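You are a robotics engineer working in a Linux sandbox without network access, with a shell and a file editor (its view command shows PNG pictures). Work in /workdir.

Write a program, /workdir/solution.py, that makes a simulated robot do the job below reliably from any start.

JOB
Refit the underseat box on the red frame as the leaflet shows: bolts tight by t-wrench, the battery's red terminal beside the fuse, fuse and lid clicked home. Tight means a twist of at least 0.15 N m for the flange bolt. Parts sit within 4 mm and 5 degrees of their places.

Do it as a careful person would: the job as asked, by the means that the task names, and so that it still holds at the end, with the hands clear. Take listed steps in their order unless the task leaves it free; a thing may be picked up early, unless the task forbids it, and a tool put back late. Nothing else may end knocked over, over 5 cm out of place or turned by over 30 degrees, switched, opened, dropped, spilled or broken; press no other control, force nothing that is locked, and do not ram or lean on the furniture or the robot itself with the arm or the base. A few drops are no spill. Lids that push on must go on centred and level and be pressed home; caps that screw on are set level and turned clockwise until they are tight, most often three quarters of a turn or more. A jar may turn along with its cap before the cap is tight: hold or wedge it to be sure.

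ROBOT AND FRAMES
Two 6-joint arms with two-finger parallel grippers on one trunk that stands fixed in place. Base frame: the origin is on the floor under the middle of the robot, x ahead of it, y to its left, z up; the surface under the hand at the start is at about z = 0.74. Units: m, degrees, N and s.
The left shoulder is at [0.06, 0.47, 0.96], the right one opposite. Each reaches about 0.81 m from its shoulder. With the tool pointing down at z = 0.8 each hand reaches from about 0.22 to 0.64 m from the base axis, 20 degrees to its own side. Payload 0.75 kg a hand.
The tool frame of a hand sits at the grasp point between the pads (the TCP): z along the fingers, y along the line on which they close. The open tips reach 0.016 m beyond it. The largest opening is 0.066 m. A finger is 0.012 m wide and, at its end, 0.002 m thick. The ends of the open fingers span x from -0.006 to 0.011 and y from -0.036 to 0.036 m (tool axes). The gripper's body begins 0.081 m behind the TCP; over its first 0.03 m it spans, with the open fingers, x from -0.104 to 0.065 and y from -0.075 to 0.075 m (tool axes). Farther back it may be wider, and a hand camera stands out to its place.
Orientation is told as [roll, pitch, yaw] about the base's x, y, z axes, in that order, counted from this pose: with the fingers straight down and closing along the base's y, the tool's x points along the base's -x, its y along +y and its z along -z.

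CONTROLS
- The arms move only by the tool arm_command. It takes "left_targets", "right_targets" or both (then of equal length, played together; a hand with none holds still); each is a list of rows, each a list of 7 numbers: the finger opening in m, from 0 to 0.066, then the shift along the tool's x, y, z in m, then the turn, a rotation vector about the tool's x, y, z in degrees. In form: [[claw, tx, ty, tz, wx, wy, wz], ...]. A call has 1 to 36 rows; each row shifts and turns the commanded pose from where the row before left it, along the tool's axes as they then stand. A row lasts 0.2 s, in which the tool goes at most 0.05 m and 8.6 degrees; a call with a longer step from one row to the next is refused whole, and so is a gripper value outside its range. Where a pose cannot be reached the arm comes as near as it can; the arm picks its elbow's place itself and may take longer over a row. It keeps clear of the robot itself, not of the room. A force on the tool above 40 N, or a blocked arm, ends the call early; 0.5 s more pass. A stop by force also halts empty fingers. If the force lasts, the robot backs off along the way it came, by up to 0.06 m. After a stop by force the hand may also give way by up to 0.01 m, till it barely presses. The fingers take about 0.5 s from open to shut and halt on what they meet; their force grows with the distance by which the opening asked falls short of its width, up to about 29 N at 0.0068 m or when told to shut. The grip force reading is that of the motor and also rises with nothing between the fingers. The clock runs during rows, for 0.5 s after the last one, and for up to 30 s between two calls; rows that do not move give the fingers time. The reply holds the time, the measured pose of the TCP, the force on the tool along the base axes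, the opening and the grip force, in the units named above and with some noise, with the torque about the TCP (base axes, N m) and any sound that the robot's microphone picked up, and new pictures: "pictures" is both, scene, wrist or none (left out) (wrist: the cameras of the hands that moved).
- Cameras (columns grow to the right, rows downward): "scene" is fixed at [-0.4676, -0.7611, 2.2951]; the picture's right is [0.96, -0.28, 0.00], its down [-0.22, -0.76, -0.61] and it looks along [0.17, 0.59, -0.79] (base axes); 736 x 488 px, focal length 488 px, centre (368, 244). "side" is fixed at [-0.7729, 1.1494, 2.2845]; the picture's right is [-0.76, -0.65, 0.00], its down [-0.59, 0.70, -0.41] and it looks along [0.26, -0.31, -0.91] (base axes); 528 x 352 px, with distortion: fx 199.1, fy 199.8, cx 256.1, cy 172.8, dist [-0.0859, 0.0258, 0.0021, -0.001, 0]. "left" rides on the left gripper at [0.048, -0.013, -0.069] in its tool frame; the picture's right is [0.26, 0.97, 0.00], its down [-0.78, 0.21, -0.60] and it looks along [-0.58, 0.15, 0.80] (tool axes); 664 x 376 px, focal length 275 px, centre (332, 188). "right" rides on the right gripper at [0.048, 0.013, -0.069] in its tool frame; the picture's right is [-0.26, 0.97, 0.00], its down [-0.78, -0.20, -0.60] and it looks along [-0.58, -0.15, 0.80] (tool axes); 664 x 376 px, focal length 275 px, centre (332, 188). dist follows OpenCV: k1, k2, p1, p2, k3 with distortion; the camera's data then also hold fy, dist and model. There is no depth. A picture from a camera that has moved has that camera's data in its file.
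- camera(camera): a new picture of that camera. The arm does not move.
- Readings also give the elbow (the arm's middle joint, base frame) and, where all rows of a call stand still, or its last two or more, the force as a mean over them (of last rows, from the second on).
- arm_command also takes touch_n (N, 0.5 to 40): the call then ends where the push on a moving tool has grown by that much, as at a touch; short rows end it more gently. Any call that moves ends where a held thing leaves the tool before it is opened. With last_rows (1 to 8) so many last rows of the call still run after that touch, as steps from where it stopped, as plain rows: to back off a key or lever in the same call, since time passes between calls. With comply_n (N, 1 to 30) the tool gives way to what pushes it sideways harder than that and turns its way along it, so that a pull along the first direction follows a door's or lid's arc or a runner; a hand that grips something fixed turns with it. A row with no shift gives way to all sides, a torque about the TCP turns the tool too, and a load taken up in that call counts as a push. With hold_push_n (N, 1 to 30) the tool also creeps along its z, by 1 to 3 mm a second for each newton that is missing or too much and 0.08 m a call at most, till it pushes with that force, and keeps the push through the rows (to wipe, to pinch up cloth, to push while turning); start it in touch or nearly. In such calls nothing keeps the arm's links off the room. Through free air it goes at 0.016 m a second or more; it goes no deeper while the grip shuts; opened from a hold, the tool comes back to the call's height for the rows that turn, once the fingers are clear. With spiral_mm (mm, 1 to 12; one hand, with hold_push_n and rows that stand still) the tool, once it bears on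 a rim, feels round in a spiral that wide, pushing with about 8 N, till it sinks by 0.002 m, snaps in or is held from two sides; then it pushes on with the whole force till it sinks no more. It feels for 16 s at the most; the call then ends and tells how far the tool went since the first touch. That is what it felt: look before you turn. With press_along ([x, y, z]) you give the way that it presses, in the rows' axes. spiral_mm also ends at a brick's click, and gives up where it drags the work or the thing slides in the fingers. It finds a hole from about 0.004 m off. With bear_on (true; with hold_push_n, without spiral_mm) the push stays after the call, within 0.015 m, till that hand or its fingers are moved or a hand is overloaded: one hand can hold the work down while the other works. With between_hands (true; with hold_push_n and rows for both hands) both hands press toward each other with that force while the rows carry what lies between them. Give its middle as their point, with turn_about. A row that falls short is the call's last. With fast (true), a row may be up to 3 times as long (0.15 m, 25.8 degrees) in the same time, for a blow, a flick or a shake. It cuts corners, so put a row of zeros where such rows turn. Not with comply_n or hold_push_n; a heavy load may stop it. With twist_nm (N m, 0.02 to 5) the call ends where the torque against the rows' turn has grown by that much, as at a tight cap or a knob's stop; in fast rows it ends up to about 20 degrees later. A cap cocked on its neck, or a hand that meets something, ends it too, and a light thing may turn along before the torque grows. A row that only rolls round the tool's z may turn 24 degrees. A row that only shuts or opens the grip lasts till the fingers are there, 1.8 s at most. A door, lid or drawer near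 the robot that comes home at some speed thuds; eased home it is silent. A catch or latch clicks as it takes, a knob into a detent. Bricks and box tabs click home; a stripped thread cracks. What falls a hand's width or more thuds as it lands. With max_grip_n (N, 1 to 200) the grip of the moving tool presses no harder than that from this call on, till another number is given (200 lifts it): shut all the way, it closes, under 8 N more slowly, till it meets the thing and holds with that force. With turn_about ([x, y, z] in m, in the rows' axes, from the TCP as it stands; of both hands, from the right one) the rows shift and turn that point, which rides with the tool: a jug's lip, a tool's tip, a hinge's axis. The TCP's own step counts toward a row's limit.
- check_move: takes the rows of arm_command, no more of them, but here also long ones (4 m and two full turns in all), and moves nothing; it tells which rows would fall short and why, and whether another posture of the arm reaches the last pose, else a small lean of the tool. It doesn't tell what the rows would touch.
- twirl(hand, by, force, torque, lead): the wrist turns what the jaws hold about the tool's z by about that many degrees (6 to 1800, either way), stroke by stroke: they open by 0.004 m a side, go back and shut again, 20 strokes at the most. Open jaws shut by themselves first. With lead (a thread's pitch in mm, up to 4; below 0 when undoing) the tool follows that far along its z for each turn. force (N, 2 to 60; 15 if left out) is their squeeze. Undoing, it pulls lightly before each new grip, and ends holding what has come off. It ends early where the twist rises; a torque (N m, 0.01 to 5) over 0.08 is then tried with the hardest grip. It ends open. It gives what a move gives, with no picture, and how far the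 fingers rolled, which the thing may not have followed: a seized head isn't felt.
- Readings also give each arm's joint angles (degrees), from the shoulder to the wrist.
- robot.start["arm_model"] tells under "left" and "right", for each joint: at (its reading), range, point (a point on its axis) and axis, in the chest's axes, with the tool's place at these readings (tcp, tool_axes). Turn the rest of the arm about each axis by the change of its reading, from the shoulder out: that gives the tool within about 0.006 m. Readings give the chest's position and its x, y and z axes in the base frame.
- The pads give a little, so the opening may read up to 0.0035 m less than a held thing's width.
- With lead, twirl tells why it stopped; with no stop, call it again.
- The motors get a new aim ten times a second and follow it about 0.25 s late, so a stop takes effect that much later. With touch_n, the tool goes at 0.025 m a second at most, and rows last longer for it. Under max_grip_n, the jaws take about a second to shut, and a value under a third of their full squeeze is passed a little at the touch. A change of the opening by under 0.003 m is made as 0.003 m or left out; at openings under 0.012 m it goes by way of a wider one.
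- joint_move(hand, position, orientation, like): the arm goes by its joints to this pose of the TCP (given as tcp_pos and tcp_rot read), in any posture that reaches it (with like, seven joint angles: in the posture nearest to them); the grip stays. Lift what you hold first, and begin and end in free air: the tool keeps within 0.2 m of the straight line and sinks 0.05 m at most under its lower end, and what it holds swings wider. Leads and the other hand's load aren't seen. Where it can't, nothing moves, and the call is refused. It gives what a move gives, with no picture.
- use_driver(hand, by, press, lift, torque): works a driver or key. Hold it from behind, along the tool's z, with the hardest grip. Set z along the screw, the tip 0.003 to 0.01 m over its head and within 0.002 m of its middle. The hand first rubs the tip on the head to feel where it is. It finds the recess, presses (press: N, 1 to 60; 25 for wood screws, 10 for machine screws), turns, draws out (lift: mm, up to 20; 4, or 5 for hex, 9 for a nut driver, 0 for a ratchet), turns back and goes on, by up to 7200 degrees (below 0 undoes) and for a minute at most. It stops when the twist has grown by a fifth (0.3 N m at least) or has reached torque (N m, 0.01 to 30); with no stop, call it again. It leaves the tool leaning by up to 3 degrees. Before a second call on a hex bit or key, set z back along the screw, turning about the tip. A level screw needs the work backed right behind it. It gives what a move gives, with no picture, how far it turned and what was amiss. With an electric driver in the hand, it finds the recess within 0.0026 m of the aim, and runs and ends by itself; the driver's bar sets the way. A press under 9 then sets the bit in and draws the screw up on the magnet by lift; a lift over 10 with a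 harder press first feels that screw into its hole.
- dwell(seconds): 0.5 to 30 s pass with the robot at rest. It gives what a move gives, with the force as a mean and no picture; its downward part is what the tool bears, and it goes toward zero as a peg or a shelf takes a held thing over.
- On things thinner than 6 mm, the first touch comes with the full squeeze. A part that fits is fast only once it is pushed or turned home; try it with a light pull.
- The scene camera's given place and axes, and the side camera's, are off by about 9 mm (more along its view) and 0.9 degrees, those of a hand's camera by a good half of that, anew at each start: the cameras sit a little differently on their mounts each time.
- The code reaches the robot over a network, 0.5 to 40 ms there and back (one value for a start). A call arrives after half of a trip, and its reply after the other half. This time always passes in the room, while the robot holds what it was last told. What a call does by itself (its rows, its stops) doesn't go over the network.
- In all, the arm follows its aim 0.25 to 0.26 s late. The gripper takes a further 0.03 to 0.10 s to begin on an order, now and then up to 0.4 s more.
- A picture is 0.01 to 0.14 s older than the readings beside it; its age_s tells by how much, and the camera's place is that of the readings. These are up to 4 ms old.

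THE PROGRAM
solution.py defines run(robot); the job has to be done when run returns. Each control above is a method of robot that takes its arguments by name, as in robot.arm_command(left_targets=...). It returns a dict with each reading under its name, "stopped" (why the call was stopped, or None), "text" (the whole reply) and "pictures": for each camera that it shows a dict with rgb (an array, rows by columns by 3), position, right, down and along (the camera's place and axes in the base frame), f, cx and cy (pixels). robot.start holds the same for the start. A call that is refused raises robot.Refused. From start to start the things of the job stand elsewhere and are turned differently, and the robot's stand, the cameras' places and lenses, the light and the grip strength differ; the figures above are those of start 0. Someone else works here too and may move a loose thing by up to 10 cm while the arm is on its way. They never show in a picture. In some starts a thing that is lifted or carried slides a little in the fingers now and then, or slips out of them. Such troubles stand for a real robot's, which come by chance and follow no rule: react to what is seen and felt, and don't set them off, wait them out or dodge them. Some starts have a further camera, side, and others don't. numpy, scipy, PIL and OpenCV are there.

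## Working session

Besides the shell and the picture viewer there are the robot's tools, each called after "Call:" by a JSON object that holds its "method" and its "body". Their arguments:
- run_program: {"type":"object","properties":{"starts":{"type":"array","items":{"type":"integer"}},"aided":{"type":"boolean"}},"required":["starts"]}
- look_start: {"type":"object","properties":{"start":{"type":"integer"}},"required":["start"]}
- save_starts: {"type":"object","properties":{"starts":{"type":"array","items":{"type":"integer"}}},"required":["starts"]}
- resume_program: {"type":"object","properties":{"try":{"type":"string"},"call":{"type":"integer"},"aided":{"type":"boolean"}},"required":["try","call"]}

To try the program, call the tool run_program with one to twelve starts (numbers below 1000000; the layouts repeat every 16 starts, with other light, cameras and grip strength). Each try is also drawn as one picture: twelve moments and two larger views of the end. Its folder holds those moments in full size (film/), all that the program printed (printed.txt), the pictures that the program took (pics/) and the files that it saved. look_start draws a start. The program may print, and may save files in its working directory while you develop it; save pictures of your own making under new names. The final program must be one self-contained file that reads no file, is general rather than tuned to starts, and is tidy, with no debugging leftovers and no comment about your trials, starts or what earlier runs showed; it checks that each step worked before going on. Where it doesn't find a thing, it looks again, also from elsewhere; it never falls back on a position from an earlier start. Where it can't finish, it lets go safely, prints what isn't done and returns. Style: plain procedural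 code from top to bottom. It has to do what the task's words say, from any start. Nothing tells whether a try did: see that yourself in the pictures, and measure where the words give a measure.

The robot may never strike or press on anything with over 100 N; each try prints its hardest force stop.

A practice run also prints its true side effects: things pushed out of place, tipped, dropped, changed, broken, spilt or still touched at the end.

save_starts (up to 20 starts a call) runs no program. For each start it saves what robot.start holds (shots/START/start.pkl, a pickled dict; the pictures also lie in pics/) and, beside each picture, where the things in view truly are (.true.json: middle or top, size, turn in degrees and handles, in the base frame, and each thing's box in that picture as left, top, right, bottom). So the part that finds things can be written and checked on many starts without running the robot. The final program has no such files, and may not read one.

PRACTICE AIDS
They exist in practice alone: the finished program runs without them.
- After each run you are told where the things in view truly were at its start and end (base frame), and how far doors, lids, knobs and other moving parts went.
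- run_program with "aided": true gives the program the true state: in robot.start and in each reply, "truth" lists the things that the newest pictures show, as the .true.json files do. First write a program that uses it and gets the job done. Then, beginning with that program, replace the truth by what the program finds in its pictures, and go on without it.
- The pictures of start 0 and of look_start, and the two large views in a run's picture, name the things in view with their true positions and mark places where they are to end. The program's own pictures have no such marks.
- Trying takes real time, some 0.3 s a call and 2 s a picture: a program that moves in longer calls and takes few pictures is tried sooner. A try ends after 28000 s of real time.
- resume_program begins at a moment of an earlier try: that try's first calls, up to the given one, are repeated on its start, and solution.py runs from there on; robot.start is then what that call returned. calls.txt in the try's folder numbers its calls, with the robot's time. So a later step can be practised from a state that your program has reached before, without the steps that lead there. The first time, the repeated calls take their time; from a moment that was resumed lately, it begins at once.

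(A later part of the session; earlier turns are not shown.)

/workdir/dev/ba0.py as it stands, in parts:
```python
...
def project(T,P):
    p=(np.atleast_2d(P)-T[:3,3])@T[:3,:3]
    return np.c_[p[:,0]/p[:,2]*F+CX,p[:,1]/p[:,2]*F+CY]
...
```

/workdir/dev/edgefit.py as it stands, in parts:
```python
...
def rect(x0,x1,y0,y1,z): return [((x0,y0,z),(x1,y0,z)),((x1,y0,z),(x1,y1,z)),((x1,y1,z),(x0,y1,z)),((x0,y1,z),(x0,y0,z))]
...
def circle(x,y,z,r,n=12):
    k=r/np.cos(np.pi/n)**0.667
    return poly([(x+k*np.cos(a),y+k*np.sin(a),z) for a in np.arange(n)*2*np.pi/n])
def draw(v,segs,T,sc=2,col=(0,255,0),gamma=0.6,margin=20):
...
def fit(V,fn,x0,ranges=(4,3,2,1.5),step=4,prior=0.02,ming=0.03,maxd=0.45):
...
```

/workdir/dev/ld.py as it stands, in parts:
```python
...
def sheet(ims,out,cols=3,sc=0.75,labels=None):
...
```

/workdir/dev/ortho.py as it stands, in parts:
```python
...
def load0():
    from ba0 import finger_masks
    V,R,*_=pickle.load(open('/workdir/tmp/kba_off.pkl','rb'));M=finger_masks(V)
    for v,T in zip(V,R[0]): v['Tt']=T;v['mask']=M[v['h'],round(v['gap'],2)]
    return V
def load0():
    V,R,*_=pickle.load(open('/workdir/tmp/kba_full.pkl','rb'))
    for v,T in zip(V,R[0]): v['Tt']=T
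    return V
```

View /workdir/start0/pics/000_scene.png

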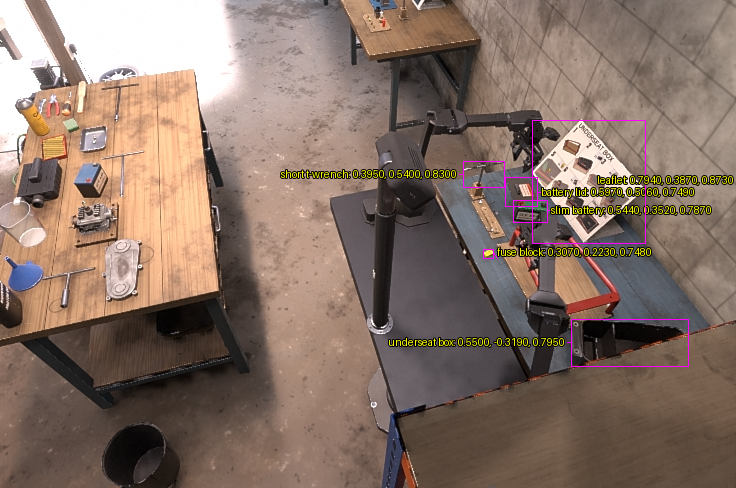

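```bash
cd /workdir; cat dev/ld.py dev/mont.py dev/ba0.py dev/kba.py dev/ortho.py dev/edgefit.py
```

```text
import pickle,sys,numpy as np
sys.path.insert(0,'/workdir/dev')
from kin import *
np.set_printoptions(precision=4,suppress=True,linewidth=200)
def views(run):
    L=pickle.load(open(f'/workdir/runs/{run}/log.pkl','rb'))
    V=[];last=None
    for i,(n,kw,e,cmd) in enumerate(L):
        if 't' in e: last=e
        for h,p in e.get('pictures',{}).items():
            if h in('left','right'):
                V.append(dict(h=h,rgb=p['rgb'],T=cam_pose(p),q=q_of(last,h),tcp=pose(rmat(last[h+'_tcp_rot']),last[h+'_tcp_pos']),gap=last[h+'_finger_gap'],call=i,cmd=cmd[h],age=p['age_s'],truth=e.get('truth'),last=last))
    return V
def sheet(ims,out,cols=3,sc=0.75,labels=None):
    import cv2
    ims=[cv2.resize(np.ascontiguousarray(i),None,fx=sc,fy=sc,interpolation=cv2.INTER_AREA if sc<1 else cv2.INTER_CUBIC) for i in ims]
    h=max(i.shape[0] for i in ims);w=max(i.shape[1] for i in ims)
    M=np.zeros((h*((len(ims)+cols-1)//cols),w*cols,3),np.uint8)
    for j,i in enumerate(ims):
        if i.ndim==2: i=np.dstack([i]*3)
        i=i.copy()
        if labels is not None: cv2.putText(i,str(labels[j]),(3,14),0,0.5,(255,255,0),1)
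        M[(j//cols)*h:(j//cols)*h+i.shape[0],(j%cols)*w:(j%cols)*w+i.shape[1]]=i
    cv2.imwrite(out,M[:,:,::-1])
import sys
from PIL import Image, ImageDraw
# usage: mont.py out cols scale rot files...
out,cols,sc,rot=sys.argv[1],int(sys.argv[2]),float(sys.argv[3]),int(sys.argv[4])
ims=[]
for f in sys.argv[5:]:
    i=Image.open(f).convert('RGB')
    if rot: i=i.rotate(rot)
    i=i.resize((int(i.size[0]*sc),int(i.size[1]*sc)),Image.LANCZOS)
    ImageDraw.Draw(i).text((3,3),f.split('/')[-1],fill=(255,255,0))
    ims.append(i)
w=max(i.size[0] for i in ims);h=max(i.size[1] for i in ims)
M=Image.new('RGB',(w*cols,h*((len(ims)+cols-1)//cols)))
for j,i in enumerate(ims): M.paste(i,((j%cols)*w,(j//cols)*h))
M.save(out)
from ld import *
import cv2, scipy.sparse as sp, scipy.sparse.linalg as spl
F=275.4;CX=332-0.5;CY=188-0.5
K=np.array([[F,0,CX],[0,F,CY],[0,0,1]])
def finger_masks(V):
    M={}
    for h in('left','right'):
        for g in set(round(v['gap'],2) for v in V):
            ims=[v['rgb'].astype(np.float32).mean(2) for v in V if v['h']==h and round(v['gap'],2)==g]
            if len(ims)<6: continue
            m=np.percentile(np.array(ims),60,axis=0)<85
            m=cv2.morphologyEx(m.astype(np.uint8),cv2.MORPH_OPEN,np.ones((9,9)))
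            M[h,g]=cv2.dilate(m,np.ones((15,15)))
    return M
def feats(v,mask,z=0.74,res=0.0008):
    T=v['T'];c=T[:3,3]
    # footprint
    d=T[:3,:3]@np.linalg.inv(K)@np.array([332,130,1]);ctr=c+d*(z-c[2])/min(d[2],-0.5)
    N=1000;x0,y0=ctr[0]-N*res/2,ctr[1]-N*res/2
    A=np.array([[0,res,x0-c[0]],[res,0,y0-c[1]],[0,0,z-c[2]]])
    H=K@T[:3,:3].T@A
    g=cv2.cvtColor(v['rgb'],cv2.COLOR_RGB2GRAY)
    w=cv2.warpPerspective(g,H,(N,N),flags=cv2.INTER_CUBIC|cv2.WARP_INVERSE_MAP,borderMode=cv2.BORDER_REPLICATE)
    ok=255*(1-mask);ok[:4]=0;ok[-4:]=0;ok[:,:4]=0;ok[:,-4:]=0
    m=cv2.warpPerspective(ok,H,(N,N),flags=cv2.INTER_NEAREST|cv2.WARP_INVERSE_MAP)
    uu,vv=np.meshgrid(np.arange(N),np.arange(N));dep=H[2,0]*uu+H[2,1]*vv+H[2,2]
    m[(dep<0.02)|(dep>0.6)]=0
    s=cv2.SIFT_create(3000,contrastThreshold=0.008,edgeThreshold=8,enable_precise_upscale=True)
    kp=s.detect(cv2.GaussianBlur(w,(0,0),0.8),m)
    seen=set();k2=[]
    for k in kp:
        key=(round(k.pt[0]),round(k.pt[1]))
        if key in seen or k.size<2.5 or k.size>20: continue
        seen.add(key);k.angle=0;k2.append(k)
    kp,des=s.compute(w,k2)
    if not kp: return np.zeros((0,2)),np.zeros((0,128),np.float32)
    P=np.array([k.pt for k in kp]);p=np.c_[P,np.ones(len(P))]@H.T
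    des=np.sqrt(des/des.sum(1,keepdims=True))
    return p[:,:2]/p[:,2:],des.astype(np.float32)
def rays(T,uv):
    d=np.c_[(uv[:,0]-CX)/F,(uv[:,1]-CY)/F,np.ones(len(uv))]@T[:3,:3].T
    return d/np.linalg.norm(d,axis=1,keepdims=True)
def project(T,P):
    p=(np.atleast_2d(P)-T[:3,3])@T[:3,:3]
    return np.c_[p[:,0]/p[:,2]*F+CX,p[:,1]/p[:,2]*F+CY]
def on_plane(T,uv,z):
    d=rays(T,np.atleast_2d(np.array(uv,float)));return T[:3,3]+d*((z-T[2,3])/d[:,2])[:,None]
def triang(Ts,uvs):
    A=np.zeros((3,3));b=np.zeros(3)
    for T,uv in zip(Ts,uvs):
        d=rays(T,np.array([uv],float))[0];M=np.eye(3)-np.outer(d,d);A+=M;b+=M@T[:3,3]
    return np.linalg.solve(A+1e-9*np.eye(3),b)
def ba(Ts,T0,P,oi,oj,uv,sp_=0.015,sr=np.radians(3),iters=15,c=1.0):
    n=len(Ts);m=len(P);Ts=[t.copy() for t in Ts];P=P.copy()
    for it in range(iters):
        Rs=np.array([t[:3,:3] for t in Ts])[oi];cs=np.array([t[:3,3] for t in Ts])[oi]
        d=P[oj]-cs;p=np.einsum('nij,ni->nj',Rs,d)
        r=np.c_[p[:,0]/p[:,2]*F+CX,p[:,1]/p[:,2]*F+CY]-uv
        e=np.linalg.norm(r,axis=1);cc=max(c,20*0.6**it);w=1/np.sqrt(1+(e/cc)**2)/0.5
        Jp=np.zeros((len(r),2,3));Jp[:,0,0]=Jp[:,1,1]=F/p[:,2];Jp[:,0,2]=-F*p[:,0]/p[:,2]**2;Jp[:,1,2]=-F*p[:,1]/p[:,2]**2
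        JP=np.einsum('nak,nik->nai',Jp,Rs)*w[:,None,None]
        Jr=np.cross(JP,d[:,None,:])
        rows=np.repeat(np.arange(2*len(r)),9)
        cols=np.repeat(np.c_[6*oi[:,None]+np.arange(6),6*n+3*oj[:,None]+np.arange(3)],2,axis=0).ravel()
        J=sp.csr_matrix((np.concatenate([-JP,Jr,JP],2).ravel(),(rows,cols)),shape=(2*len(r),6*n+3*m))
        pw=np.r_[np.tile([1/sp_]*3+[1/sr]*3,n),np.zeros(3*m)]
        pr=np.r_[np.concatenate([np.r_[t[:3,3]-t0[:3,3],np.radians(rvec(t[:3,:3]@t0[:3,:3].T))] for t,t0 in zip(Ts,T0)]),np.zeros(3*m)]
        H=(J.T@J+sp.diags(pw**2+np.r_[np.zeros(6*n),np.full(3*m,1e3)])).tocsc();g=J.T@(r*w[:,None]).ravel()+pw**2*pr
        B=H[6*n:,6*n:].tobsr((3,3));Bi=sp.bsr_matrix((np.linalg.inv(B.data),B.indices,B.indptr),shape=B.shape).tocsr()
        W=H[:6*n,6*n:];WB=W@Bi
        Sx=(H[:6*n,:6*n]-WB@W.T).toarray()
        dx=-np.linalg.solve(Sx,g[:6*n]-WB@g[6*n:]);dP=-Bi@(g[6*n:]+W.T@dx)
        for i in range(n):
            Ts[i][:3,3]+=dx[6*i:6*i+3];Ts[i][:3,:3]=Rot.from_rotvec(dx[6*i+3:6*i+6]).as_matrix()@Ts[i][:3,:3]
        P+=dP.reshape(-1,3)
    return Ts,P,e
def tracks(FE,pairs):
    par={}
    def find(a):
        while par.setdefault(a,a)!=a: par[a]=par[par[a]];a=par[a]
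        return a
    for i,j,a,b in pairs:
        for x,y in zip(a,b): par[find((i,x))]=find((j,y))
    G={}
    for k in list(par): G.setdefault(find(k),[]).append(k)
    out=[]
    for g in G.values():
        vs=[i for i,_ in g]
        g=[k for k in g if vs.count(k[0])==1]
        if len(g)>=2: out.append(g)
    return out
def match(V,FE,Ts,tol):
    pairs=[]
    for i in range(len(V)):
        for j in range(i):
            (a,da),(b,db)=FE[i],FE[j]
            if len(a)<5 or len(b)<5: continue
            A=on_plane(Ts[i],a,0.76);B=on_plane(Ts[j],b,0.76)
            D=np.linalg.norm(A[:,None,:2]-B[None,:,:2],axis=2)
            Sm=da@db.T;Sm[D>0.09]=0
            k=Sm.argmax(1);s=Sm[np.arange(len(a)),k];S2=Sm.copy();S2[np.arange(len(a)),k]=0
            ok=(Sm.argmax(0)[k]==np.arange(len(a)))&(s>0.9)&((1-s)<0.6*(1-S2.max(1)))
            ia=np.where(ok)[0];ib=k[ok]
            if len(ia)<8: continue
            if tol is None:
                H,inl=cv2.findHomography(a[ia],b[ib],cv2.RANSAC,2.5)
                if H is None or inl.sum()<10: continue
                inl=inl.ravel()>0
            else:
                ra,rb=rays(Ts[i],a[ia]),rays(Ts[j],b[ib]);t=Ts[j][:3,3]-Ts[i][:3,3]
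                if np.linalg.norm(t)<0.01: continue
                nn=np.cross(t,ra);nn/=np.linalg.norm(nn,axis=1,keepdims=True)
                inl=np.abs((nn*rb).sum(1))*F<tol
                if inl.sum()<5: continue
            pairs.append((i,j,ia[inl],ib[inl]))
    return pairs
def solve(V,FE):
    T0=[v['T'] for v in V];Ts=T0
    for tol in (None,4,1.5):
        pairs=match(V,FE,Ts,tol);tr=tracks(FE,pairs)
        if tol is None: P=np.array([np.mean([on_plane(Ts[i],FE[i][0][k],0.745)[0] for i,k in g],0) for g in tr])
        else:
            tr=[g for g in tr if len(g)>=3]
            P=np.array([triang([Ts[i] for i,k in g],[FE[i][0][k] for i,k in g]) for g in tr])
            ok=(P[:,2]>0.7)&(P[:,2]<1.02);P=P[ok];tr=[g for g,o in zip(tr,ok) if o]
        oi=np.array([i for g in tr for i,k in g]);oj=np.array([j for j,g in enumerate(tr) for _ in g]);uv=np.array([FE[i][0][k] for g in tr for i,k in g])
        Ts,P,e=ba(Ts,T0,P,oi,oj,uv)
        cnt=np.bincount(oi[e<1.5],minlength=len(V))
        print(len(pairs),len(tr),len(e),np.median(e),(e<1.5).mean(),cnt)
    return Ts,P,oi,oj,uv,e,cnt
if __name__=='__main__':
    run=sys.argv[1]
    V=views(run);M=finger_masks(V)
    V=[v for v in V if (v['h'],round(v['gap'],2)) in M]
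    FE=[feats(v,M[v['h'],round(v['gap'],2)].copy()) for v in V]
    print([len(f[0]) for f in FE])
    R=solve(V,FE)
    pickle.dump((V,R),open(f'/workdir/tmp/ba_{run}.pkl','wb'))
    for v,T,c in zip(V,R[0],R[-1]): print(v['h'][0],c,v['q'],((T-v['T'])[:3,3]*1000).round(1),rvec(T[:3,:3]@v['T'][:3,:3].T).round(2))
from ld import *
import scipy.sparse as sp, cv2
def ex(v): return pose(Rot.from_rotvec(np.radians(v[3:])).as_matrix(),v[:3]/1000)
def chain(h,q):
    R=rz(q[0]);ax=[Z,R[:,1]];pt=[SH[h],SH[h]]
    R=R@ry(q[1]);p=SH[h]+R@UP;ax.append(R[:,1]);pt.append(p)
    R=R@ry(q[2]);w=p+R[:,2]*FORE;ax.append(R[:,2]);pt.append(w)
    R=R@rz(q[3]);ax.append(R[:,1]);pt.append(w)
    R=R@ry(q[4]);ax.append(R[:,2]);pt.append(w)
    R=R@rz(q[5])
    return np.array(ax),np.array(pt),R,p,w
def grav(h,q):
    ax,pt,R,el,w=chain(h,q)
    ms=[(0.8,SH[h]+0.7*(el-SH[h]),1),(0.35,el+0.35*(w-el),2),(0.45,el+0.85*(w-el),3),(0.85,w+R@np.array([0.0,0,0.07]),5)]
    return np.array([sum(ax[j]@np.cross(c-pt[j],[0,0,-9.81*m]) for m,c,k in ms if k>=j) for j in range(6)])
NP=48
def model(v,x):
    x=x.reshape(-1,6);h=v['h'];q=v['qs']
    return pose(np.eye(3),SH[h])@ex(x[1])@pose(np.eye(3),-SH[h])@fk(h,q+x[2]+x[3]*v['g']+x[4]*v['s']+x[5]*v['f1']+x[6]*v['f2']+x[7]*v['f3'])@ex(x[0])@v['M0']
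def dT(A,B): return np.r_[(A-B)[:3,3],Rot.from_matrix(A[:3,:3]@B[:3,:3].T).as_rotvec()]
def kba(V,Ts,P,oi,oj,uv,flat,sig,isig,sp_=0.0005,sr=np.radians(0.1),iters=8,th=None):
    n=len(Ts);m=len(P);Ts=[t.copy() for t in Ts];P=P.copy()
    hi=np.array([v['h']=='right' for v in V]).astype(int)
    th=np.zeros((2,NP)) if th is None else th.copy();kk=np.zeros((2,4));N=6*n+8+2*NP
    for it in range(iters):
        Rs=np.array([t[:3,:3] for t in Ts])[oi];cs=np.array([t[:3,3] for t in Ts])[oi];k=kk[hi[oi]]
        d=P[oj]-cs;p=np.einsum('nij,ni->nj',Rs,d);xy=p[:,:2]/p[:,2:];r2=(xy**2).sum(1,keepdims=True)
        F=275.4
        r=xy*(F+k[:,:1]+F*k[:,3:]*r2)+[331.5,187.5]+k[:,1:3]-uv
        e=np.linalg.norm(r,axis=1);w=1/np.sqrt(1+(e/0.7)**2)/0.4
        Jp=np.zeros((len(r),2,3));Jp[:,0,0]=Jp[:,1,1]=F/p[:,2];Jp[:,:,2]=-F*xy/p[:,2:]
        JP=np.einsum('nak,nik->nai',Jp,Rs);Jr=np.cross(JP,d[:,None,:])
        Jk=np.zeros((len(r),2,4));Jk[:,:,0]=xy;Jk[:,0,1]=1;Jk[:,1,2]=1;Jk[:,:,3]=F*xy*r2
        rows=np.repeat(np.arange(2*len(r)),13)
        cols=np.repeat(np.c_[6*oi[:,None]+np.arange(6),6*n+4*hi[oi][:,None]+np.arange(4),N+3*oj[:,None]+np.arange(3)],2,axis=0).ravel()
        J=sp.csr_matrix(((np.concatenate([-JP,Jr,Jk,JP],2)*w[:,None,None]).ravel(),(rows,cols)),shape=(2*len(r),N+3*m))
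        dz=P[:,2]-0.74;wz=flat/0.0005**2/(1+(dz/max(0.001,0.01*0.5**it))**2)
        pw=np.full((m,3),1e3);pw[:,2]+=wz;gz=np.zeros((m,3));gz[:,2]=wz*dz
        H=(J.T@J+sp.diags(np.r_[np.zeros(N),pw.ravel()])).tocsc();g=J.T@(r*w[:,None]).ravel()+np.r_[np.zeros(N),gz.ravel()]
        B=H[N:,N:].tobsr((3,3));Bi=sp.bsr_matrix((np.linalg.inv(B.data),B.indices,B.indptr),shape=B.shape).tocsr()
        W=H[:N,N:];WB=W@Bi
        Sx=(H[:N,:N]-WB@W.T).toarray();gx=g[:N]-WB@g[N:]
        wv=np.r_[[1/sp_]*3,[1/sr]*3];dev=[]
        for i,v in enumerate(V):
            x=th[hi[i]];M=model(v,x);A=np.zeros((6,N));A[:,6*i:6*i+6]=np.eye(6);o=6*n+8+NP*hi[i]
            for a in np.where(sig>0)[0]:
                y=x.copy();y[a]+=0.01;A[:,o+a]=-dT(model(v,y),M)/0.01
            rr=dT(Ts[i],M);dev.append(rr);A*=wv[:,None];Sx+=A.T@A;gx+=A.T@(rr*wv)
        s=np.maximum(np.r_[isig,isig,sig,sig],1e-6);ii=np.arange(6*n,N)
        Sx[ii,ii]+=1/s**2;gx[ii]+=np.r_[kk.ravel(),th.ravel()]/s**2
        dx=-np.linalg.solve(Sx,gx);dP=-Bi@(g[N:]+W.T@dx)
        for i in range(n):
            Ts[i][:3,3]+=dx[6*i:6*i+3];Ts[i][:3,:3]=Rot.from_rotvec(dx[6*i+3:6*i+6]).as_matrix()@Ts[i][:3,:3]
        P+=dP.reshape(-1,3);kk+=dx[6*n:6*n+8].reshape(2,4);th+=dx[6*n+8:].reshape(2,NP)
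    dev=np.array(dev);sd=np.sqrt(np.diag(np.linalg.inv(Sx)))[6*n+8:].reshape(2,-1,6)
    for a in (0,1):
        if (hi==a).any(): print(' dev mm',(dev[hi==a,:3].std(0)*1000).round(2),'deg',np.degrees(dev[hi==a,3:].std(0)).round(3),'intr',kk[a])
    print(' med',np.median(e).round(3),'flat',np.median(np.abs(P[flat>0,2]-0.74)).round(5))
    return Ts,P,th,kk,dev,sd
def prep(V):
    M0={}
    for h in('left','right'):
        Ms=[inv(v['tcp'])@v['T'] for v in V if v['h']==h]
        if Ms: M0[h]=pose(Rot.from_matrix([m[:3,:3] for m in Ms]).mean().as_matrix(),np.mean([m[:3,3] for m in Ms],0))
    for v in V:
        h=v['h'];v['M0']=M0[h];v['qs']=ik(h,v['T']@inv(M0[h]),v['q'],-5);v['g']=grav(h,v['qs'])
        v['s']=np.clip((v['qs']-ik(h,v['cmd'],v['q'],-5))/0.3,-1,1);v['f1']=np.tanh(v['g']/0.03)
        v['f2']=np.sin(np.radians(v['qs']));v['f3']=np.cos(np.radians(v['qs']))
def blue(V,P,oi,oj,uv):
    sc=np.zeros(len(P));n=np.zeros(len(P))
    for i,v in enumerate(V):
        im=cv2.GaussianBlur(v['rgb'].astype(np.float32),(0,0),1.5)
        b=cv2.erode(((im[...,2]-im[...,0])/(im.sum(2)+10)),np.ones((9,9)))
        s=oi==i;u=uv[s].round().astype(int);np.add.at(sc,oj[s],b[u[:,1],u[:,0]]>0.0);np.add.at(n,oj[s],1)
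    return (sc>0.6*n)*1.0
if __name__=='__main__':
    V,(Ts,P,oi,oj,uv,e,cnt)=pickle.load(open('/workdir/tmp/ba_004_start0.pkl','rb'))
    ok=e<2;oi,oj,uv=oi[ok],oj[ok],uv[ok]
    prep(V);flat=blue(V,P,oi,oj,uv);print(flat.sum())
    def sg(**k):
        d=dict(m=[5,5,5,.7,.7,.7],b=[0]*6,o=[1]*6,g=[0]*6,s=[0]*6,f1=[0]*6,f2=[0]*6,f3=[0]*6);d.update(k);return np.ravel(list(d.values())).astype(float)
    for name,sig,isig in [('off',sg(),[0]*4),('grav',sg(g=[1]*6),[0]*4),('grav+intr',sg(g=[1]*6),[3,3,3,.02]),('grav+intr+base',sg(g=[1]*6,b=[3,3,3,.5,.5,.5]),[3,3,3,.02]),('grav+intr+s+f1',sg(g=[1]*6,s=[.3]*6,f1=[.3]*6),[3,3,3,.02])]:
        print(name)
        R=kba(V,Ts,P,oi,oj,uv,flat,sig,np.array(isig,float))
        use=sig.reshape(-1,6).any(1)
        print(np.c_[R[2][0].reshape(-1,6)[use],R[2][1].reshape(-1,6)[use]].round(2))
        pickle.dump((V,R,oi,oj,uv,flat),open(f'/workdir/tmp/kba_{name}.pkl','wb'))
from ld import *
import cv2
from ba0 import K,project,on_plane,triang,rays
def warp(v,O,ex,ey,w,h,res,mask=None):
    "image of plane with centre O; ex = picture right, ey = picture down"
    W,H=int(w/res),int(h/res);T=v['Tt']
    A=np.c_[np.array(ex)*res,np.array(ey)*res,np.array(O)-np.array(ex)*res*(W-1)/2-np.array(ey)*res*(H-1)/2-T[:3,3]]
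    Hm=K@T[:3,:3].T@A
    im=cv2.warpPerspective(v['rgb'],Hm,(W,H),flags=cv2.INTER_CUBIC|cv2.WARP_INVERSE_MAP)
    m=cv2.warpPerspective(np.ones(v['rgb'].shape[:2],np.uint8) if mask is None else (1-mask).astype(np.uint8),Hm,(W,H),flags=cv2.INTER_NEAREST|cv2.WARP_INVERSE_MAP)
    uu,vv=np.meshgrid(np.arange(W),np.arange(H));dep=Hm[2,0]*uu+Hm[2,1]*vv+Hm[2,2]
    m[dep<0.02]=0
    return im,m,dep
def grid(im,res,step=0.01,c=(0,0),sg=(1,1)):
    im=im.copy();H,W=im.shape[:2]
    for ax,N in((0,W),(1,H)):
        for k in range(-200,200):
            u=int(round((k*step-c[ax])*sg[ax]/res+(N-1)/2))
            if not 0<=u<N: continue
            if ax==0: cv2.line(im,(u,0),(u,6),(0,255,255),1);cv2.line(im,(u,H-6),(u,H),(0,255,255),1)
            else: cv2.line(im,(0,u),(6,u),(0,255,255),1);cv2.line(im,(W-6,u),(W,u),(0,255,255),1)
            if k%2==0: cv2.putText(im,str(int(round(k*step*1000))),(u-10,18) if ax==0 else (8,u+4),0,0.35,(0,255,255),1)
    for i in range(-200,200):
        u=int(round((i*step-c[0])*sg[0]/res+(W-1)/2))
        if not 0<=u<W: continue
        for j in range(-200,200):
            w=int(round((j*step-c[1])*sg[1]/res+(H-1)/2))
            if 0<=w<H: im[w,u]=(0,255,0)
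    return im
def mosaic(V,O,ex,ey,w,h,res,gamma=1,med=True):
    ims=[];ms=[]
    for v in V:
        im,m,dep=warp(v,O,ex,ey,w,h,res,v.get('mask'))
        if m.sum()<50: continue
        ims.append(im);ms.append(m/np.maximum(dep,0.02)**4)
    acc=sum(i*m[...,None] for i,m in zip(ims,ms))/(sum(ms)[...,None]+1e-9)
    return (255*(acc/255)**gamma).astype(np.uint8)
def load0():
    from ba0 import finger_masks
    V,R,*_=pickle.load(open('/workdir/tmp/kba_off.pkl','rb'));M=finger_masks(V)
    for v,T in zip(V,R[0]): v['Tt']=T;v['mask']=M[v['h'],round(v['gap'],2)]
    return V
def load0():
    V,R,*_=pickle.load(open('/workdir/tmp/kba_full.pkl','rb'))
    for v,T in zip(V,R[0]): v['Tt']=T
    return V
from ortho import *
from scipy.optimize import least_squares
from scipy.ndimage import map_coordinates
def rect(x0,x1,y0,y1,z): return [((x0,y0,z),(x1,y0,z)),((x1,y0,z),(x1,y1,z)),((x1,y1,z),(x0,y1,z)),((x0,y1,z),(x0,y0,z))]
def poly(P,closed=True): return list(zip(P,list(P[1:])+([P[0]] if closed else [])))
def circle(x,y,z,r,n=12):
    k=r/np.cos(np.pi/n)**0.667
    return poly([(x+k*np.cos(a),y+k*np.sin(a),z) for a in np.arange(n)*2*np.pi/n])
def draw(v,segs,T,sc=2,col=(0,255,0),gamma=0.6,margin=20):
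    S=np.array(segs,float).reshape(-1,3)/1000@T[:3,:3].T+T[:3,3]
    uv=project(v['Tt'],S)
    lo=np.clip(uv.min(0)-margin,0,[600,320]).astype(int);hi=np.clip(uv.max(0)+margin,lo+40,[664,376]).astype(int)
    im=(255*(v['rgb'][lo[1]:hi[1],lo[0]:hi[0]]/255)**gamma).astype(np.uint8)
    if sc>20: sc=sc/max(hi-lo)
    im=cv2.resize(im,None,fx=sc,fy=sc,interpolation=cv2.INTER_CUBIC)
    for a,b in ((uv-lo+0.5)*sc-0.5).reshape(-1,2,2):
        n=int(min(np.linalg.norm(b-a)/4+2,500))
        for t in np.linspace(0,1,n):
            p=(a+(b-a)*t).round().astype(int)
            if 0<=p[0]<im.shape[1] and 0<=p[1]<im.shape[0]: im[p[1],p[0]]=col
    return im
def fit(V,fn,x0,ranges=(4,3,2,1.5),step=4,prior=0.02,ming=0.03,maxd=0.45):
    "fn(x)-> (segs in mm, T)"
    x=np.array(x0,float)
    G=[np.log(cv2.GaussianBlur(v['rgb'].astype(np.float32),(0,0),0.6)+15) for v in V]
    def pts(x,idx,t):
        segs,T=fn(x);S=np.array(segs,float)/1000@T[:3,:3].T+T[:3,3]
        return S[idx,0]*(1-t[:,None])+S[idx,1]*t[:,None],S[idx,1]-S[idx,0]
    segs,T=fn(x);Ls=np.linalg.norm(np.diff(np.array(segs,float),axis=1)[:,0],axis=1)
    ns=np.maximum(1,(Ls/step).round().astype(int));idx=np.repeat(np.arange(len(ns)),ns);t=np.concatenate([(np.arange(n)+0.5)/n*0.8+0.1 for n in ns])
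    for rg in ranges:
        P,D=pts(x,idx,t);obs=[]
        for v,g in zip(V,G):
            Tc=v['Tt'];dep=(P-Tc[:3,3])@Tc[:3,2]
            uv=project(Tc,P);d=project(Tc,P+D*0.01)-uv;n=np.c_[-d[:,1],d[:,0]]/np.linalg.norm(d,axis=1,keepdims=True)
            ok=(dep>0.04)&(dep<maxd)&(uv[:,0]>6)&(uv[:,0]<657)&(uv[:,1]>6)&(uv[:,1]<369)
            k=np.where(ok)[0];k=k[v['mask'][uv[k,1].astype(int),uv[k,0].astype(int)]==0]
            if len(k)<3: continue
            s=np.arange(-rg-0.5,rg+0.51,0.25);tg=np.c_[n[k,1],-n[k,0]]
            pr=0
            for o in(-1,0,1):
                q=uv[k,None]+n[k,None]*s[None,:,None]+tg[:,None]*o
                pr=pr+np.stack([map_coordinates(g[...,c],[q[...,1],q[...,0]],order=1) for c in range(3)],-1)/3
            gr=np.linalg.norm(pr[:,4:]-pr[:,:-4],axis=2)/3**.5;b=gr.argmax(1);m=gr.max(1)
            good=(m>ming)&(b>0)&(b<gr.shape[1]-1)
            obs.append((Tc,k[good],n[k[good]],(uv[k]+n[k]*s[b+2][:,None])[good]))
        def res(y):
            P,_=pts(y,idx,t)
            return np.concatenate([((project(Tc,P[k])-u)*n).sum(1) for Tc,k,n,u in obs]+[(y-x0)*prior])
        r=least_squares(res,x,loss='cauchy',f_scale=max(0.5,rg/4),max_nfev=15);x=r.x
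    print('n',len(r.fun),'med',np.median(abs(r.fun)).round(2))
    return x
```

```bash
cd /workdir; cat dev/e1.py dev/e2.py dev/e3.py dev/ba1.py dev/k3.py; cat shots/0/pics/000_left.true.json; ls tmp; ls runs/006_start0 runs/006_start0/pics | head -60
```

```text
def run(robot):
    init(robot)
    rng=np.random.default_rng(0)
    try:
        for g in (0.066,0.04,0.02,0.0):
            play('left',[S.cmd['left']]*3,g);snap('left')
            play('right',[S.cmd['right']]*3,g);snap('right')
        go('right',pose(rmat([0,0,0]),[0.4,-0.4,1.05]))
        def tour(h,targets):
            for tg,dist,n,zmin in targets:
                k=0
                for _ in range(3000):
                    T=view_pose(h,tg,dist*rng.uniform(.85,1.25),rng.uniform(0,50),rng.uniform(-100,100),rng.uniform(-30,30),(rng.uniform(250,420),rng.uniform(90,130)))
                    q=ik(h,T,S.q[h],6)
                    if q is None or abs(q[3])>70 or q[4]<20 or q[2]<30 or T[2,3]<zmin or T[2,2]>-0.5: continue
                    Ts=jpath(h,S.q[h],q)
                    def bad(t):
                        p=t[:3,3]
                        return p[2]<min(zmin,S.cmd[h][2,3])-0.012 or (p[1]>0.42 and p[2]<0.95) or (p[0]>0.62 and p[1]>0.1)
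                    if any(bad(t) for t in Ts): continue
                    goq(h,q);snap(h);k+=1
                    if k==n:break
        tour('left',[([0.58,0.47,0.76],0.3,5,0.96),([0.4,0.5,0.78],0.32,5,0.96),([0.39,0.38,0.76],0.26,5,0.93),([0.53,0.35,0.8],0.22,4,0.93),([0.48,0.2,0.84],0.22,7,0.93),([0.45,0.1,0.8],0.35,5,0.95)])
        go('left',pose(rmat([0,0,0]),[0.35,0.45,1.08]))
        tour('right',[([0.42,-0.25,0.82],0.2,8,0.91),([0.55,-0.32,0.8],0.32,8,0.93),([0.5,-0.13,0.84],0.22,7,0.92),([0.45,0.0,0.8],0.35,6,0.95)])
    finally: dump()
def run(robot):
    init(robot)
    rng=np.random.default_rng(1)
    t0=time.time()
    try:
        go('right',pose(rmat([0,0,0]),[0.35,-0.3,1.05]))
        go('left',pose(rmat([0,-45,-30]),[0.55,0.25,1.0]))
        h='left'
        def raw(q):
            play(h,jpath(h,S.q[h],q));S.q[h]=q
        q0=S.q[h].copy()
        for k in range(3): call('dwell',seconds=2)
        for sgn in (1,-1):
            for k in range(14): raw(S.q[h]+sgn*0.25*np.array([1,1,-1,1,1,1]))
            for k in range(2): call('dwell',seconds=2)
        for P in ([0.4,0.3,0.96,0,0,0],[0.62,0.2,0.98,0,-45,-20],[0.4,0.05,0.98,0,-60,-70],[0.55,0.3,1.0,30,-30,0]):
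            go(h,pose(rmat(P[3:]),P[:3]));q0=S.q[h].copy()
            for k in range(14):
                q=q0+rng.uniform(-2.5,2.5,6)
                n=int(rng.integers(1,6));qa=S.q[h]
                play(h,[fk(h,qa+(q-qa)*(i+1)/n) for i in range(n)] if n>1 else jpath(h,qa,q));S.q[h]=q
        print('real',time.time()-t0);t0=time.time()
        for gap in (0.066,0.012):
          for rpy in ([0,0,-90],[0,0,0],[0,0,90]):
            go('left',pose(rmat(rpy),[0.36,0.12,0.97]),gap)
            for d,tl,az in ((0.3,75,90),(0.3,70,60)):
                T=view_pose('right',[0.36,0.12,1.05],d,tl,az,0,(332,170))
                if go('right',T,0.066): snap('right')
        print('real',time.time()-t0)
    finally: dump()
def run(robot):
    init(robot)
    rng=np.random.default_rng(2)
    try:
        go('right',pose(rmat([0,0,0]),[0.4,-0.4,1.05]))
        def tour(h,targets):
            for tg,dist,n,zmin,tilt in targets:
                k=0
                for _ in range(4000):
                    T=view_pose(h,tg,dist*rng.uniform(.9,1.2),rng.uniform(*tilt),rng.uniform(-180,180),rng.uniform(-180,180),(rng.uniform(300,370),rng.uniform(90,190)))
                    q=ik(h,T,S.q[h],6)
                    if q is None or abs(q[3])>100 or q[4]<12 or q[2]<30 or T[2,3]<zmin or T[2,2]>-0.3: continue
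                    Ts=jpath(h,S.q[h],q)
                    def bad(t):
                        P=np.array([[0,.04,.016],[0,-.04,.016],[-.104,0,-.1],[.065,0,-.075],[0,.075,-.08],[0,-.075,-.08]])@t[:3,:3].T+t[:3,3]
                        return any(p[2]<min(zmin,S.cmd[h][2,3])-0.03 or (p[1]>0.5 and p[0]<0.51 and p[2]<0.935) or (p[1]>0.14 and p[2]<0.78+(p[0]-0.66)*1.4) or p[1]<-0.55 for p in P)
                    if any(bad(t) for t in Ts): continue
                    goq(h,q);snap(h);k+=1
                    if k==n:break
        tour('left',[([0.59,0.5,0.75],0.24,5,0.9,(0,50)),([0.395,0.54,0.80],0.26,6,0.9,(30,80)),([0.40,0.41,0.75],0.22,7,0.89,(0,50)),([0.54,0.35,0.83],0.17,4,0.9,(0,50)),([0.32,0.23,0.75],0.22,5,0.89,(0,60)),([0.49,0.22,0.85],0.15,7,0.9,(0,70)),([0.33,0.0,0.75],0.3,7,0.91,(0,60))])
        go('left',pose(rmat([0,0,0]),[0.35,0.45,1.08]))
        tour('right',[([0.33,0.05,0.75],0.3,7,0.91,(0,60)),([0.45,-0.27,0.81],0.2,10,0.895,(0,35)),([0.47,-0.32,0.81],0.14,5,0.89,(0,35)),([0.55,-0.32,0.8],0.32,6,0.93,(0,50)),([0.70,-0.4,0.83],0.22,5,0.92,(0,60)),([0.5,-0.13,0.85],0.17,7,0.9,(0,70)),([0.42,-0.25,0.8],0.25,4,0.89,(55,80))])
    finally: dump()
from ba0 import *
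import kba,time
def feats(v,mask,z=0.74,res=0.001,N=760):
    T=v['T'];c=T[:3,3]
    d=T[:3,:3]@np.linalg.inv(K)@np.array([332,130,1]);ctr=c+d*(z-c[2])/min(d[2],-0.8)
    x0,y0=ctr[0]-N*res/2,ctr[1]-N*res/2
    A=np.array([[0,res,x0-c[0]],[res,0,y0-c[1]],[0,0,z-c[2]]])
    H=K@T[:3,:3].T@A
    g=cv2.cvtColor(v['rgb'],cv2.COLOR_RGB2GRAY)
    w=cv2.warpPerspective(g,H,(N,N),flags=cv2.INTER_CUBIC|cv2.WARP_INVERSE_MAP,borderMode=cv2.BORDER_REPLICATE)
    ok=255*(1-mask);ok[:4]=0;ok[-4:]=0;ok[:,:4]=0;ok[:,-4:]=0
    m=cv2.warpPerspective(ok,H,(N,N),flags=cv2.INTER_NEAREST|cv2.WARP_INVERSE_MAP)
    uu,vv=np.meshgrid(np.arange(N),np.arange(N));dep=H[2,0]*uu+H[2,1]*vv+H[2,2]
    m[(dep<0.02)|(dep>0.5)]=0
    s=cv2.SIFT_create(0,contrastThreshold=0.008,edgeThreshold=8,enable_precise_upscale=True)
    kp=s.detect(cv2.GaussianBlur(w,(0,0),0.8),m)
    seen=set();k2=[]
    for k in sorted(kp,key=lambda k:-k.response):
        key=(round(k.pt[0]),round(k.pt[1]))
        if key in seen or k.size<2.5 or k.size>16: continue
        seen.add(key);k.angle=0;k2.append(k)
    kp,des=s.compute(w,k2[:1000])
    if not kp: return np.zeros((0,2)),np.zeros((0,128),np.float32)
    P=np.array([k.pt for k in kp]);p=np.c_[P,np.ones(len(P))]@H.T
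    des=np.sqrt(des/des.sum(1,keepdims=True))
    return p[:,:2]/p[:,2:],des.astype(np.float32)
def raw_matches(V,FE):
    out=[];G=[on_plane(v['T'],f[0],0.76) if len(f[0]) else None for v,f in zip(V,FE)]
    for i in range(len(V)):
        for j in range(i):
            (a,da),(b,db)=FE[i],FE[j]
            if len(a)<5 or len(b)<5: continue
            Sm=da@db.T;k=Sm.argmax(1);n=np.arange(len(a));s=Sm[n,k];back=Sm.argmax(0);Sm[n,k]=0
            ok=(back[k]==n)&(s>0.9)&((1-s)<0.7*(1-Sm.max(1)))&(np.linalg.norm(G[i]-G[j][k],axis=1)<0.08)
            if ok.sum()>=6: out.append((i,j,n[ok],k[ok]))
    return out
def solve(V,FE,RM):
    T0=[v['T'] for v in V];Ts=T0
    for tol in (None,4,1.5):
        pairs=[]
        for i,j,ia,ib in RM:
            a,b=FE[i][0],FE[j][0]
            if tol is None:
                H,inl=cv2.findHomography(a[ia],b[ib],cv2.RANSAC,2.5)
                if H is None or inl.sum()<10: continue
                inl=inl.ravel()>0
            else:
                ra,rb=rays(Ts[i],a[ia]),rays(Ts[j],b[ib]);t=Ts[j][:3,3]-Ts[i][:3,3]
                if np.linalg.norm(t)<0.01: continue
                nn=np.cross(t,ra);nn/=np.linalg.norm(nn,axis=1,keepdims=True)
                inl=np.abs((nn*rb).sum(1))*F<tol
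                if inl.sum()<5: continue
            pairs.append((i,j,ia[inl],ib[inl]))
        tr=tracks(FE,pairs)
        if tol is None: P=np.array([np.mean([on_plane(Ts[i],FE[i][0][k],0.745)[0] for i,k in g],0) for g in tr])
        else:
            tr=[g for g in tr if len(g)>=3]
            P=np.array([triang([Ts[i] for i,k in g],[FE[i][0][k] for i,k in g]) for g in tr])
            ok=(P[:,2]>0.7)&(P[:,2]<1.02);P=P[ok];tr=[g for g,o in zip(tr,ok) if o]
        oi=np.array([i for g in tr for i,k in g]);oj=np.array([j for j,g in enumerate(tr) for _ in g]);uv=np.array([FE[i][0][k] for g in tr for i,k in g])
        Ts,P,e=ba(Ts,T0,P,oi,oj,uv)
        cnt=np.bincount(oi[e<1.5],minlength=len(V))
        print(len(pairs),len(tr),len(e),np.median(e),(e<1.5).mean())
    print(cnt)
    return Ts,P,oi,oj,uv,e,cnt
def sg(**k):
    d=dict(m=[5,5,5,.7,.7,.7],b=[0]*6,o=[1]*6,g=[0]*6,s=[0]*6,f1=[0]*6,f2=[0]*6,f3=[0]*6);d.update(k);return np.ravel(list(d.values())).astype(float)
if __name__=='__main__':
    V=[];t=time.time()
    for run in sys.argv[2:]: V+=views(run)
    M=finger_masks(V)
    V=[v for v in V if (v['h'],round(v['gap'],2)) in M]
    for v in V: v['mask']=M[v['h'],round(v['gap'],2)]
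    FE=[feats(v,v['mask'].copy()) for v in V];print(time.time()-t)
    RM=raw_matches(V,FE);print(time.time()-t)
    R=solve(V,FE,RM);print(time.time()-t)
    pickle.dump((V,R),open(f'/workdir/tmp/ba_{sys.argv[1]}.pkl','wb'))
from kba import *
import kba as KB
V,R,oi,oj,uv,flat=pickle.load(open('/workdir/tmp/kba_off.pkl','rb'))
Ts,P=R[0],R[1]
def model(v,x):
    x=x.reshape(-1,6);h=v['h'];q=v['qs']+x[7]+x[8]*v['g']
    T=pose(np.eye(3),SH[h])@ex(x[0])@pose(rz(q[0]),[0,0,0])@ex(x[1])@pose(ry(q[1]),[0,0,0])@pose(np.eye(3),UP)@ex(x[2])@pose(ry(q[2]),[0,0,0])@pose(np.eye(3),[0,0,FORE])@ex(x[3])@pose(rz(q[3]),[0,0,0])@ex(x[4])@pose(ry(q[4]),[0,0,0])@ex(x[5])@pose(rz(q[5]),[0,0,0])@pose(np.eye(3),[0,0,HAND])
    return T@ex(x[6])@v['M0']
KB.model=model;KB.NP=54
sig=np.ravel([[1,1,1,.2,.2,.2]]*6+[[5,5,5,.7,.7,.7],[1.5]*6,[.2]*6]).astype(float)
R=kba(V,Ts,P,oi,oj,uv,flat,sig,np.zeros(4),sp_=0.0007,sr=0.002,iters=7)
print(np.c_[R[2][0].reshape(-1,6),R[2][1].reshape(-1,6)].round(2))
print(np.c_[R[5][0],R[5][1]].round(2))
pickle.dump((V,R,oi,oj,uv,flat),open(f'/workdir/tmp/kba_full.pkl','wb'))
{"time_s": 0.0, "things": [{"name": "underseat box", "centre": [0.55, -0.319, 0.795], "size": [0.393, 0.23, 0.11], "yaw": -29.0, "tilt": 0, "foot_top_z": [0.74, 0.85]}, {"name": "slim battery", "centre": [0.544, 0.352, 0.787], "size": [0.039, 0.113, 0.094], "yaw": -114.0, "tilt": 0, "foot_top_z": [0.74, 0.834], "box": [252, 65, 335, 171]}, {"name": "flange bolt", "centre": [0.442, 0.474, 0.747], "size": [0.014, 0.014, 0.019], "yaw": -140.0, "tilt": 106, "foot_top_z": [0.735, 0.759], "box": [405, 48, 419, 65]}, {"name": "flange bolt", "centre": [0.388, 0.484, 0.755], "size": [0.014, 0.014, 0.019], "yaw": -108.0, "tilt": 100, "foot_top_z": [0.747, 0.764], "box": [433, 1, 450, 19]}, {"name": "flange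 bolt", "centre": [0.429, 0.415, 0.747], "size": [0.014, 0.014, 0.019], "yaw": 37.0, "tilt": 106, "foot_top_z": [0.735, 0.759], "box": [362, 24, 378, 41]}, {"name": "fuse block", "centre": [0.307, 0.223, 0.748], "size": [0.016, 0.022, 0.034], "yaw": -166.0, "tilt": 87, "foot_top_z": [0.739, 0.757]}, {"name": "battery lid", "centre": [0.597, 0.506, 0.749], "size": [0.106, 0.174, 0.019], "yaw": 169.0, "tilt": 0, "foot_top_z": [0.74, 0.759], "box": [336, 112, 443, 200]}, {"name": "short t-wrench", "centre": [0.395, 0.54, 0.83], "size": [0.18, 0.017, 0.165], "yaw": 0.0, "tilt": 0, "foot_top_z": [0.748, 0.913], "box": [490, 0, 633, 169]}, {"name": "leaflet", "centre": [0.794, 0.387, 0.873], "size": [0.42, 0.193, 0.265], "yaw": -88.0, "tilt": 0, "foot_top_z": [0.74, 1.005], "box": [136, 181, 412, 376]}]}Tbox0.pkl
a.png
b.png
ba_004_start0.pkl
ba_all0.pkl
kba_full.pkl
kba_grav+intr+base.pkl
kba_grav+intr+s+f1.pkl
kba_grav+intr.pkl
kba_grav.pkl
kba_off.pkl
m_left_0.png
m_left_12.png
m_left_6.png
m_right_0.png
m_right_12.png
m_right_6.png
m_scene_0.png
m_scene_12.png
m_scene_6.png
m_side_0.png
m_side_12.png
m_side_6.png
runs/006_start0:
calls.txt
film
film.png
log.pkl
pics
printed.txt
solution.py

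runs/006_start0/pics:
000_left.json
000_left.png
000_right.json
000_right.png
000_scene.json
000_scene.png
000_side.json
000_side.png
004_left.json
004_left.png
007_left.json
007_left.png
009_left.json
009_left.png
011_left.json
011_left.png
014_left.json
014_left.png
016_left.json
016_left.png
018_left.json
018_left.png
021_left.json
021_left.png
023_left.json
023_left.png
026_left.json
026_left.png
028_left.json
028_left.png
030_left.json
030_left.png
033_left.json
033_left.png
036_left.json
036_left.png
038_left.json
038_left.png
041_left.json
041_left.png
043_left.json
043_left.png
046_left.json
046_left.png
048_left.json
048_left.png
050_left.json
050_left.png
052_left.json
052_left.png
```

```bash
cd /workdir; export OMP_NUM_THREADS=1 OPENBLAS_NUM_THREADS=1; cat > /tmp/a.py <<'E'
import sys;sys.path.insert(0,'/workdir/dev')
from ortho import *
V=load0();print(len(V))
def best(P,n=6,mind=0.0,tilt=(0,90)):
    o=[]
    for i,v in enumerate(V):
        T=v['Tt'];d=np.array(P)-T[:3,3];dep=d@T[:3,2]
        uv=project(T,P)[0]
        tl=np.degrees(np.arccos(-d[2]/np.linalg.norm(d)))
        if dep>0.03 and 20<uv[0]<644 and 20<uv[1]<356 and v['mask'][int(uv[1]),int(uv[0])]==0 and tilt[0]<=tl<=tilt[1]: o.append((dep,i))
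    return [i for d,i in sorted(o)[:n]]
ids=best([0.39,0.5,0.8],6,tilt=(35,90));print(ids)
sheet([np.rot90(V[i]['rgb'],2) for i in ids],'/workdir/tmp/a.png',2,1.0,ids)
E
python3 /tmp/a.py
```

```text
153
[82, 85, 86, 18, 11, 69]
```

View /workdir/tmp/a.png

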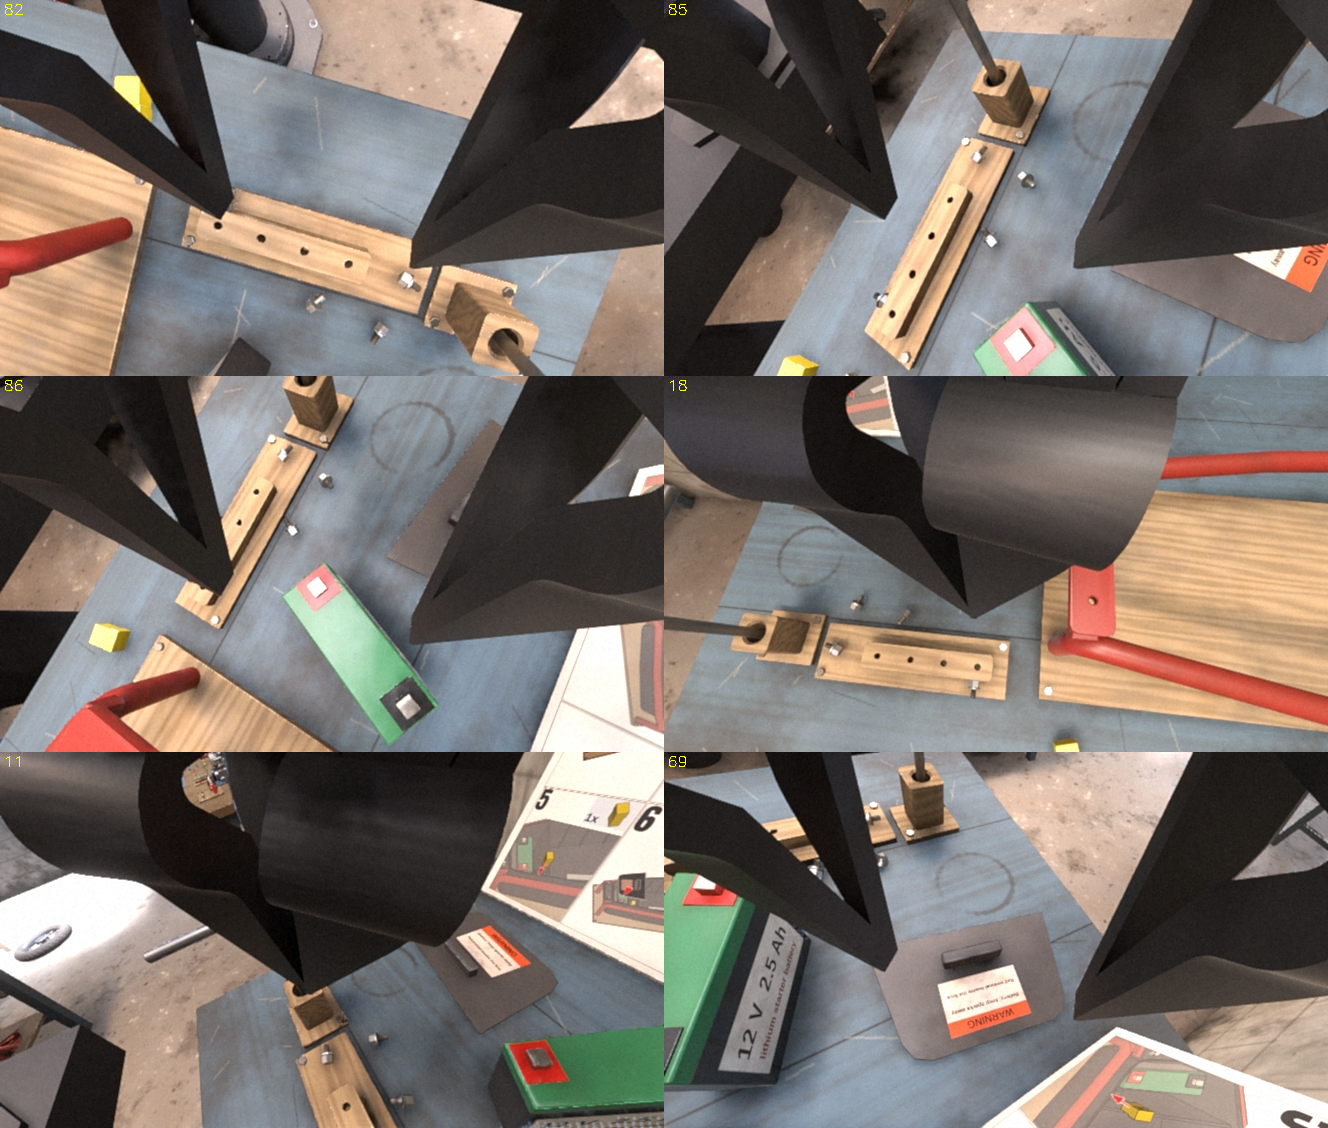

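```bash
cd /workdir; export OMP_NUM_THREADS=1 OPENBLAS_NUM_THREADS=1; cat >> dev/edgefit.py <<'E'
def best(V,P,n=6,tilt=(0,90),h=None,mg=20):
    o=[]
    for i,v in enumerate(V):
        T=v['Tt'];d=np.array(P)-T[:3,3];dep=d@T[:3,2]
        uv=project(T,P)[0]
        tl=np.degrees(np.arccos(-d[2]/np.linalg.norm(d)))
        if dep>0.03 and mg<uv[0]<664-mg and mg<uv[1]<376-mg and v['mask'][int(uv[1]),int(uv[0])]==0 and tilt[0]<=tl<=tilt[1] and h in(None,v['h']): o.append((dep,i))
    return [i for d,i in sorted(o)[:n]]
def vline(x,y,z0,z1): return [((x,y,z0),(x,y,z1))]
def boxw(x0,x1,y0,y1,z0,z1): return rect(x0,x1,y0,y1,z1)+rect(x0,x1,y0,y1,z0)+sum([vline(x,y,z0,z1) for x in(x0,x1) for y in(y0,y1)],[])
E
cat > /tmp/a.py <<'E'
import sys;sys.path.insert(0,'/workdir/dev')
from edgefit import *
V=load0()
I=np.eye(4)
# frame left plate + holes
ids=best(V,[0.495,0.229,0.857],14)
def fn(x): return circle(x[0],x[1],x[2],x[5])+circle(x[3],x[4],x[2],x[5]),I
x=fit([V[i] for i in ids],fn,[445,229,857,546,229,3.2],step=2);print('L',x)
ims=[draw(V[i],*fn(x),sc=330) for i in ids[:4]]
ids=best(V,[0.408,-0.133,0.857],8)+best(V,[0.578,-0.133,0.857],8)
x=fit([V[i] for i in ids],fn,[408,-133,857,578,-135,3.2],step=2);print('R',x)
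ims+=[draw(V[i],*fn(x),sc=330) for i in ids[:4]]
ids=best(V,[0.387,0.37,0.77],14)
def fn(x): return sum([circle(x[0],x[1]+k*x[3],x[2],x[4]) for k in range(4)],[]),I
for z in (758,764,770):
  x=fit([V[i] for i in ids],fn,[387,320,z,36,3.2],step=2);print('rack',x)
ims+=[draw(V[i],*fn(x),sc=330) for i in ids[:4]]
sheet(ims,'/workdir/tmp/a.png',4,1.0)
E
python3 /tmp/a.py
```

```text
n 183 med 0.45
L [444.9085 229.8651 858.7008 544.505  228.8734   3.244 ]
n 273 med 0.26
R [ 407.9165 -133.8659  858.8532  577.8372 -135.0263    2.4968]
n 570 med 0.25
rack [385.8916 319.5417 761.4452  35.9236   2.405 ]
n 571 med 0.26
rack [385.8921 319.5388 761.4364  35.9279   2.4084]
n 570 med 0.25
rack [385.8912 319.5412 761.4362  35.9237   2.4018]
```

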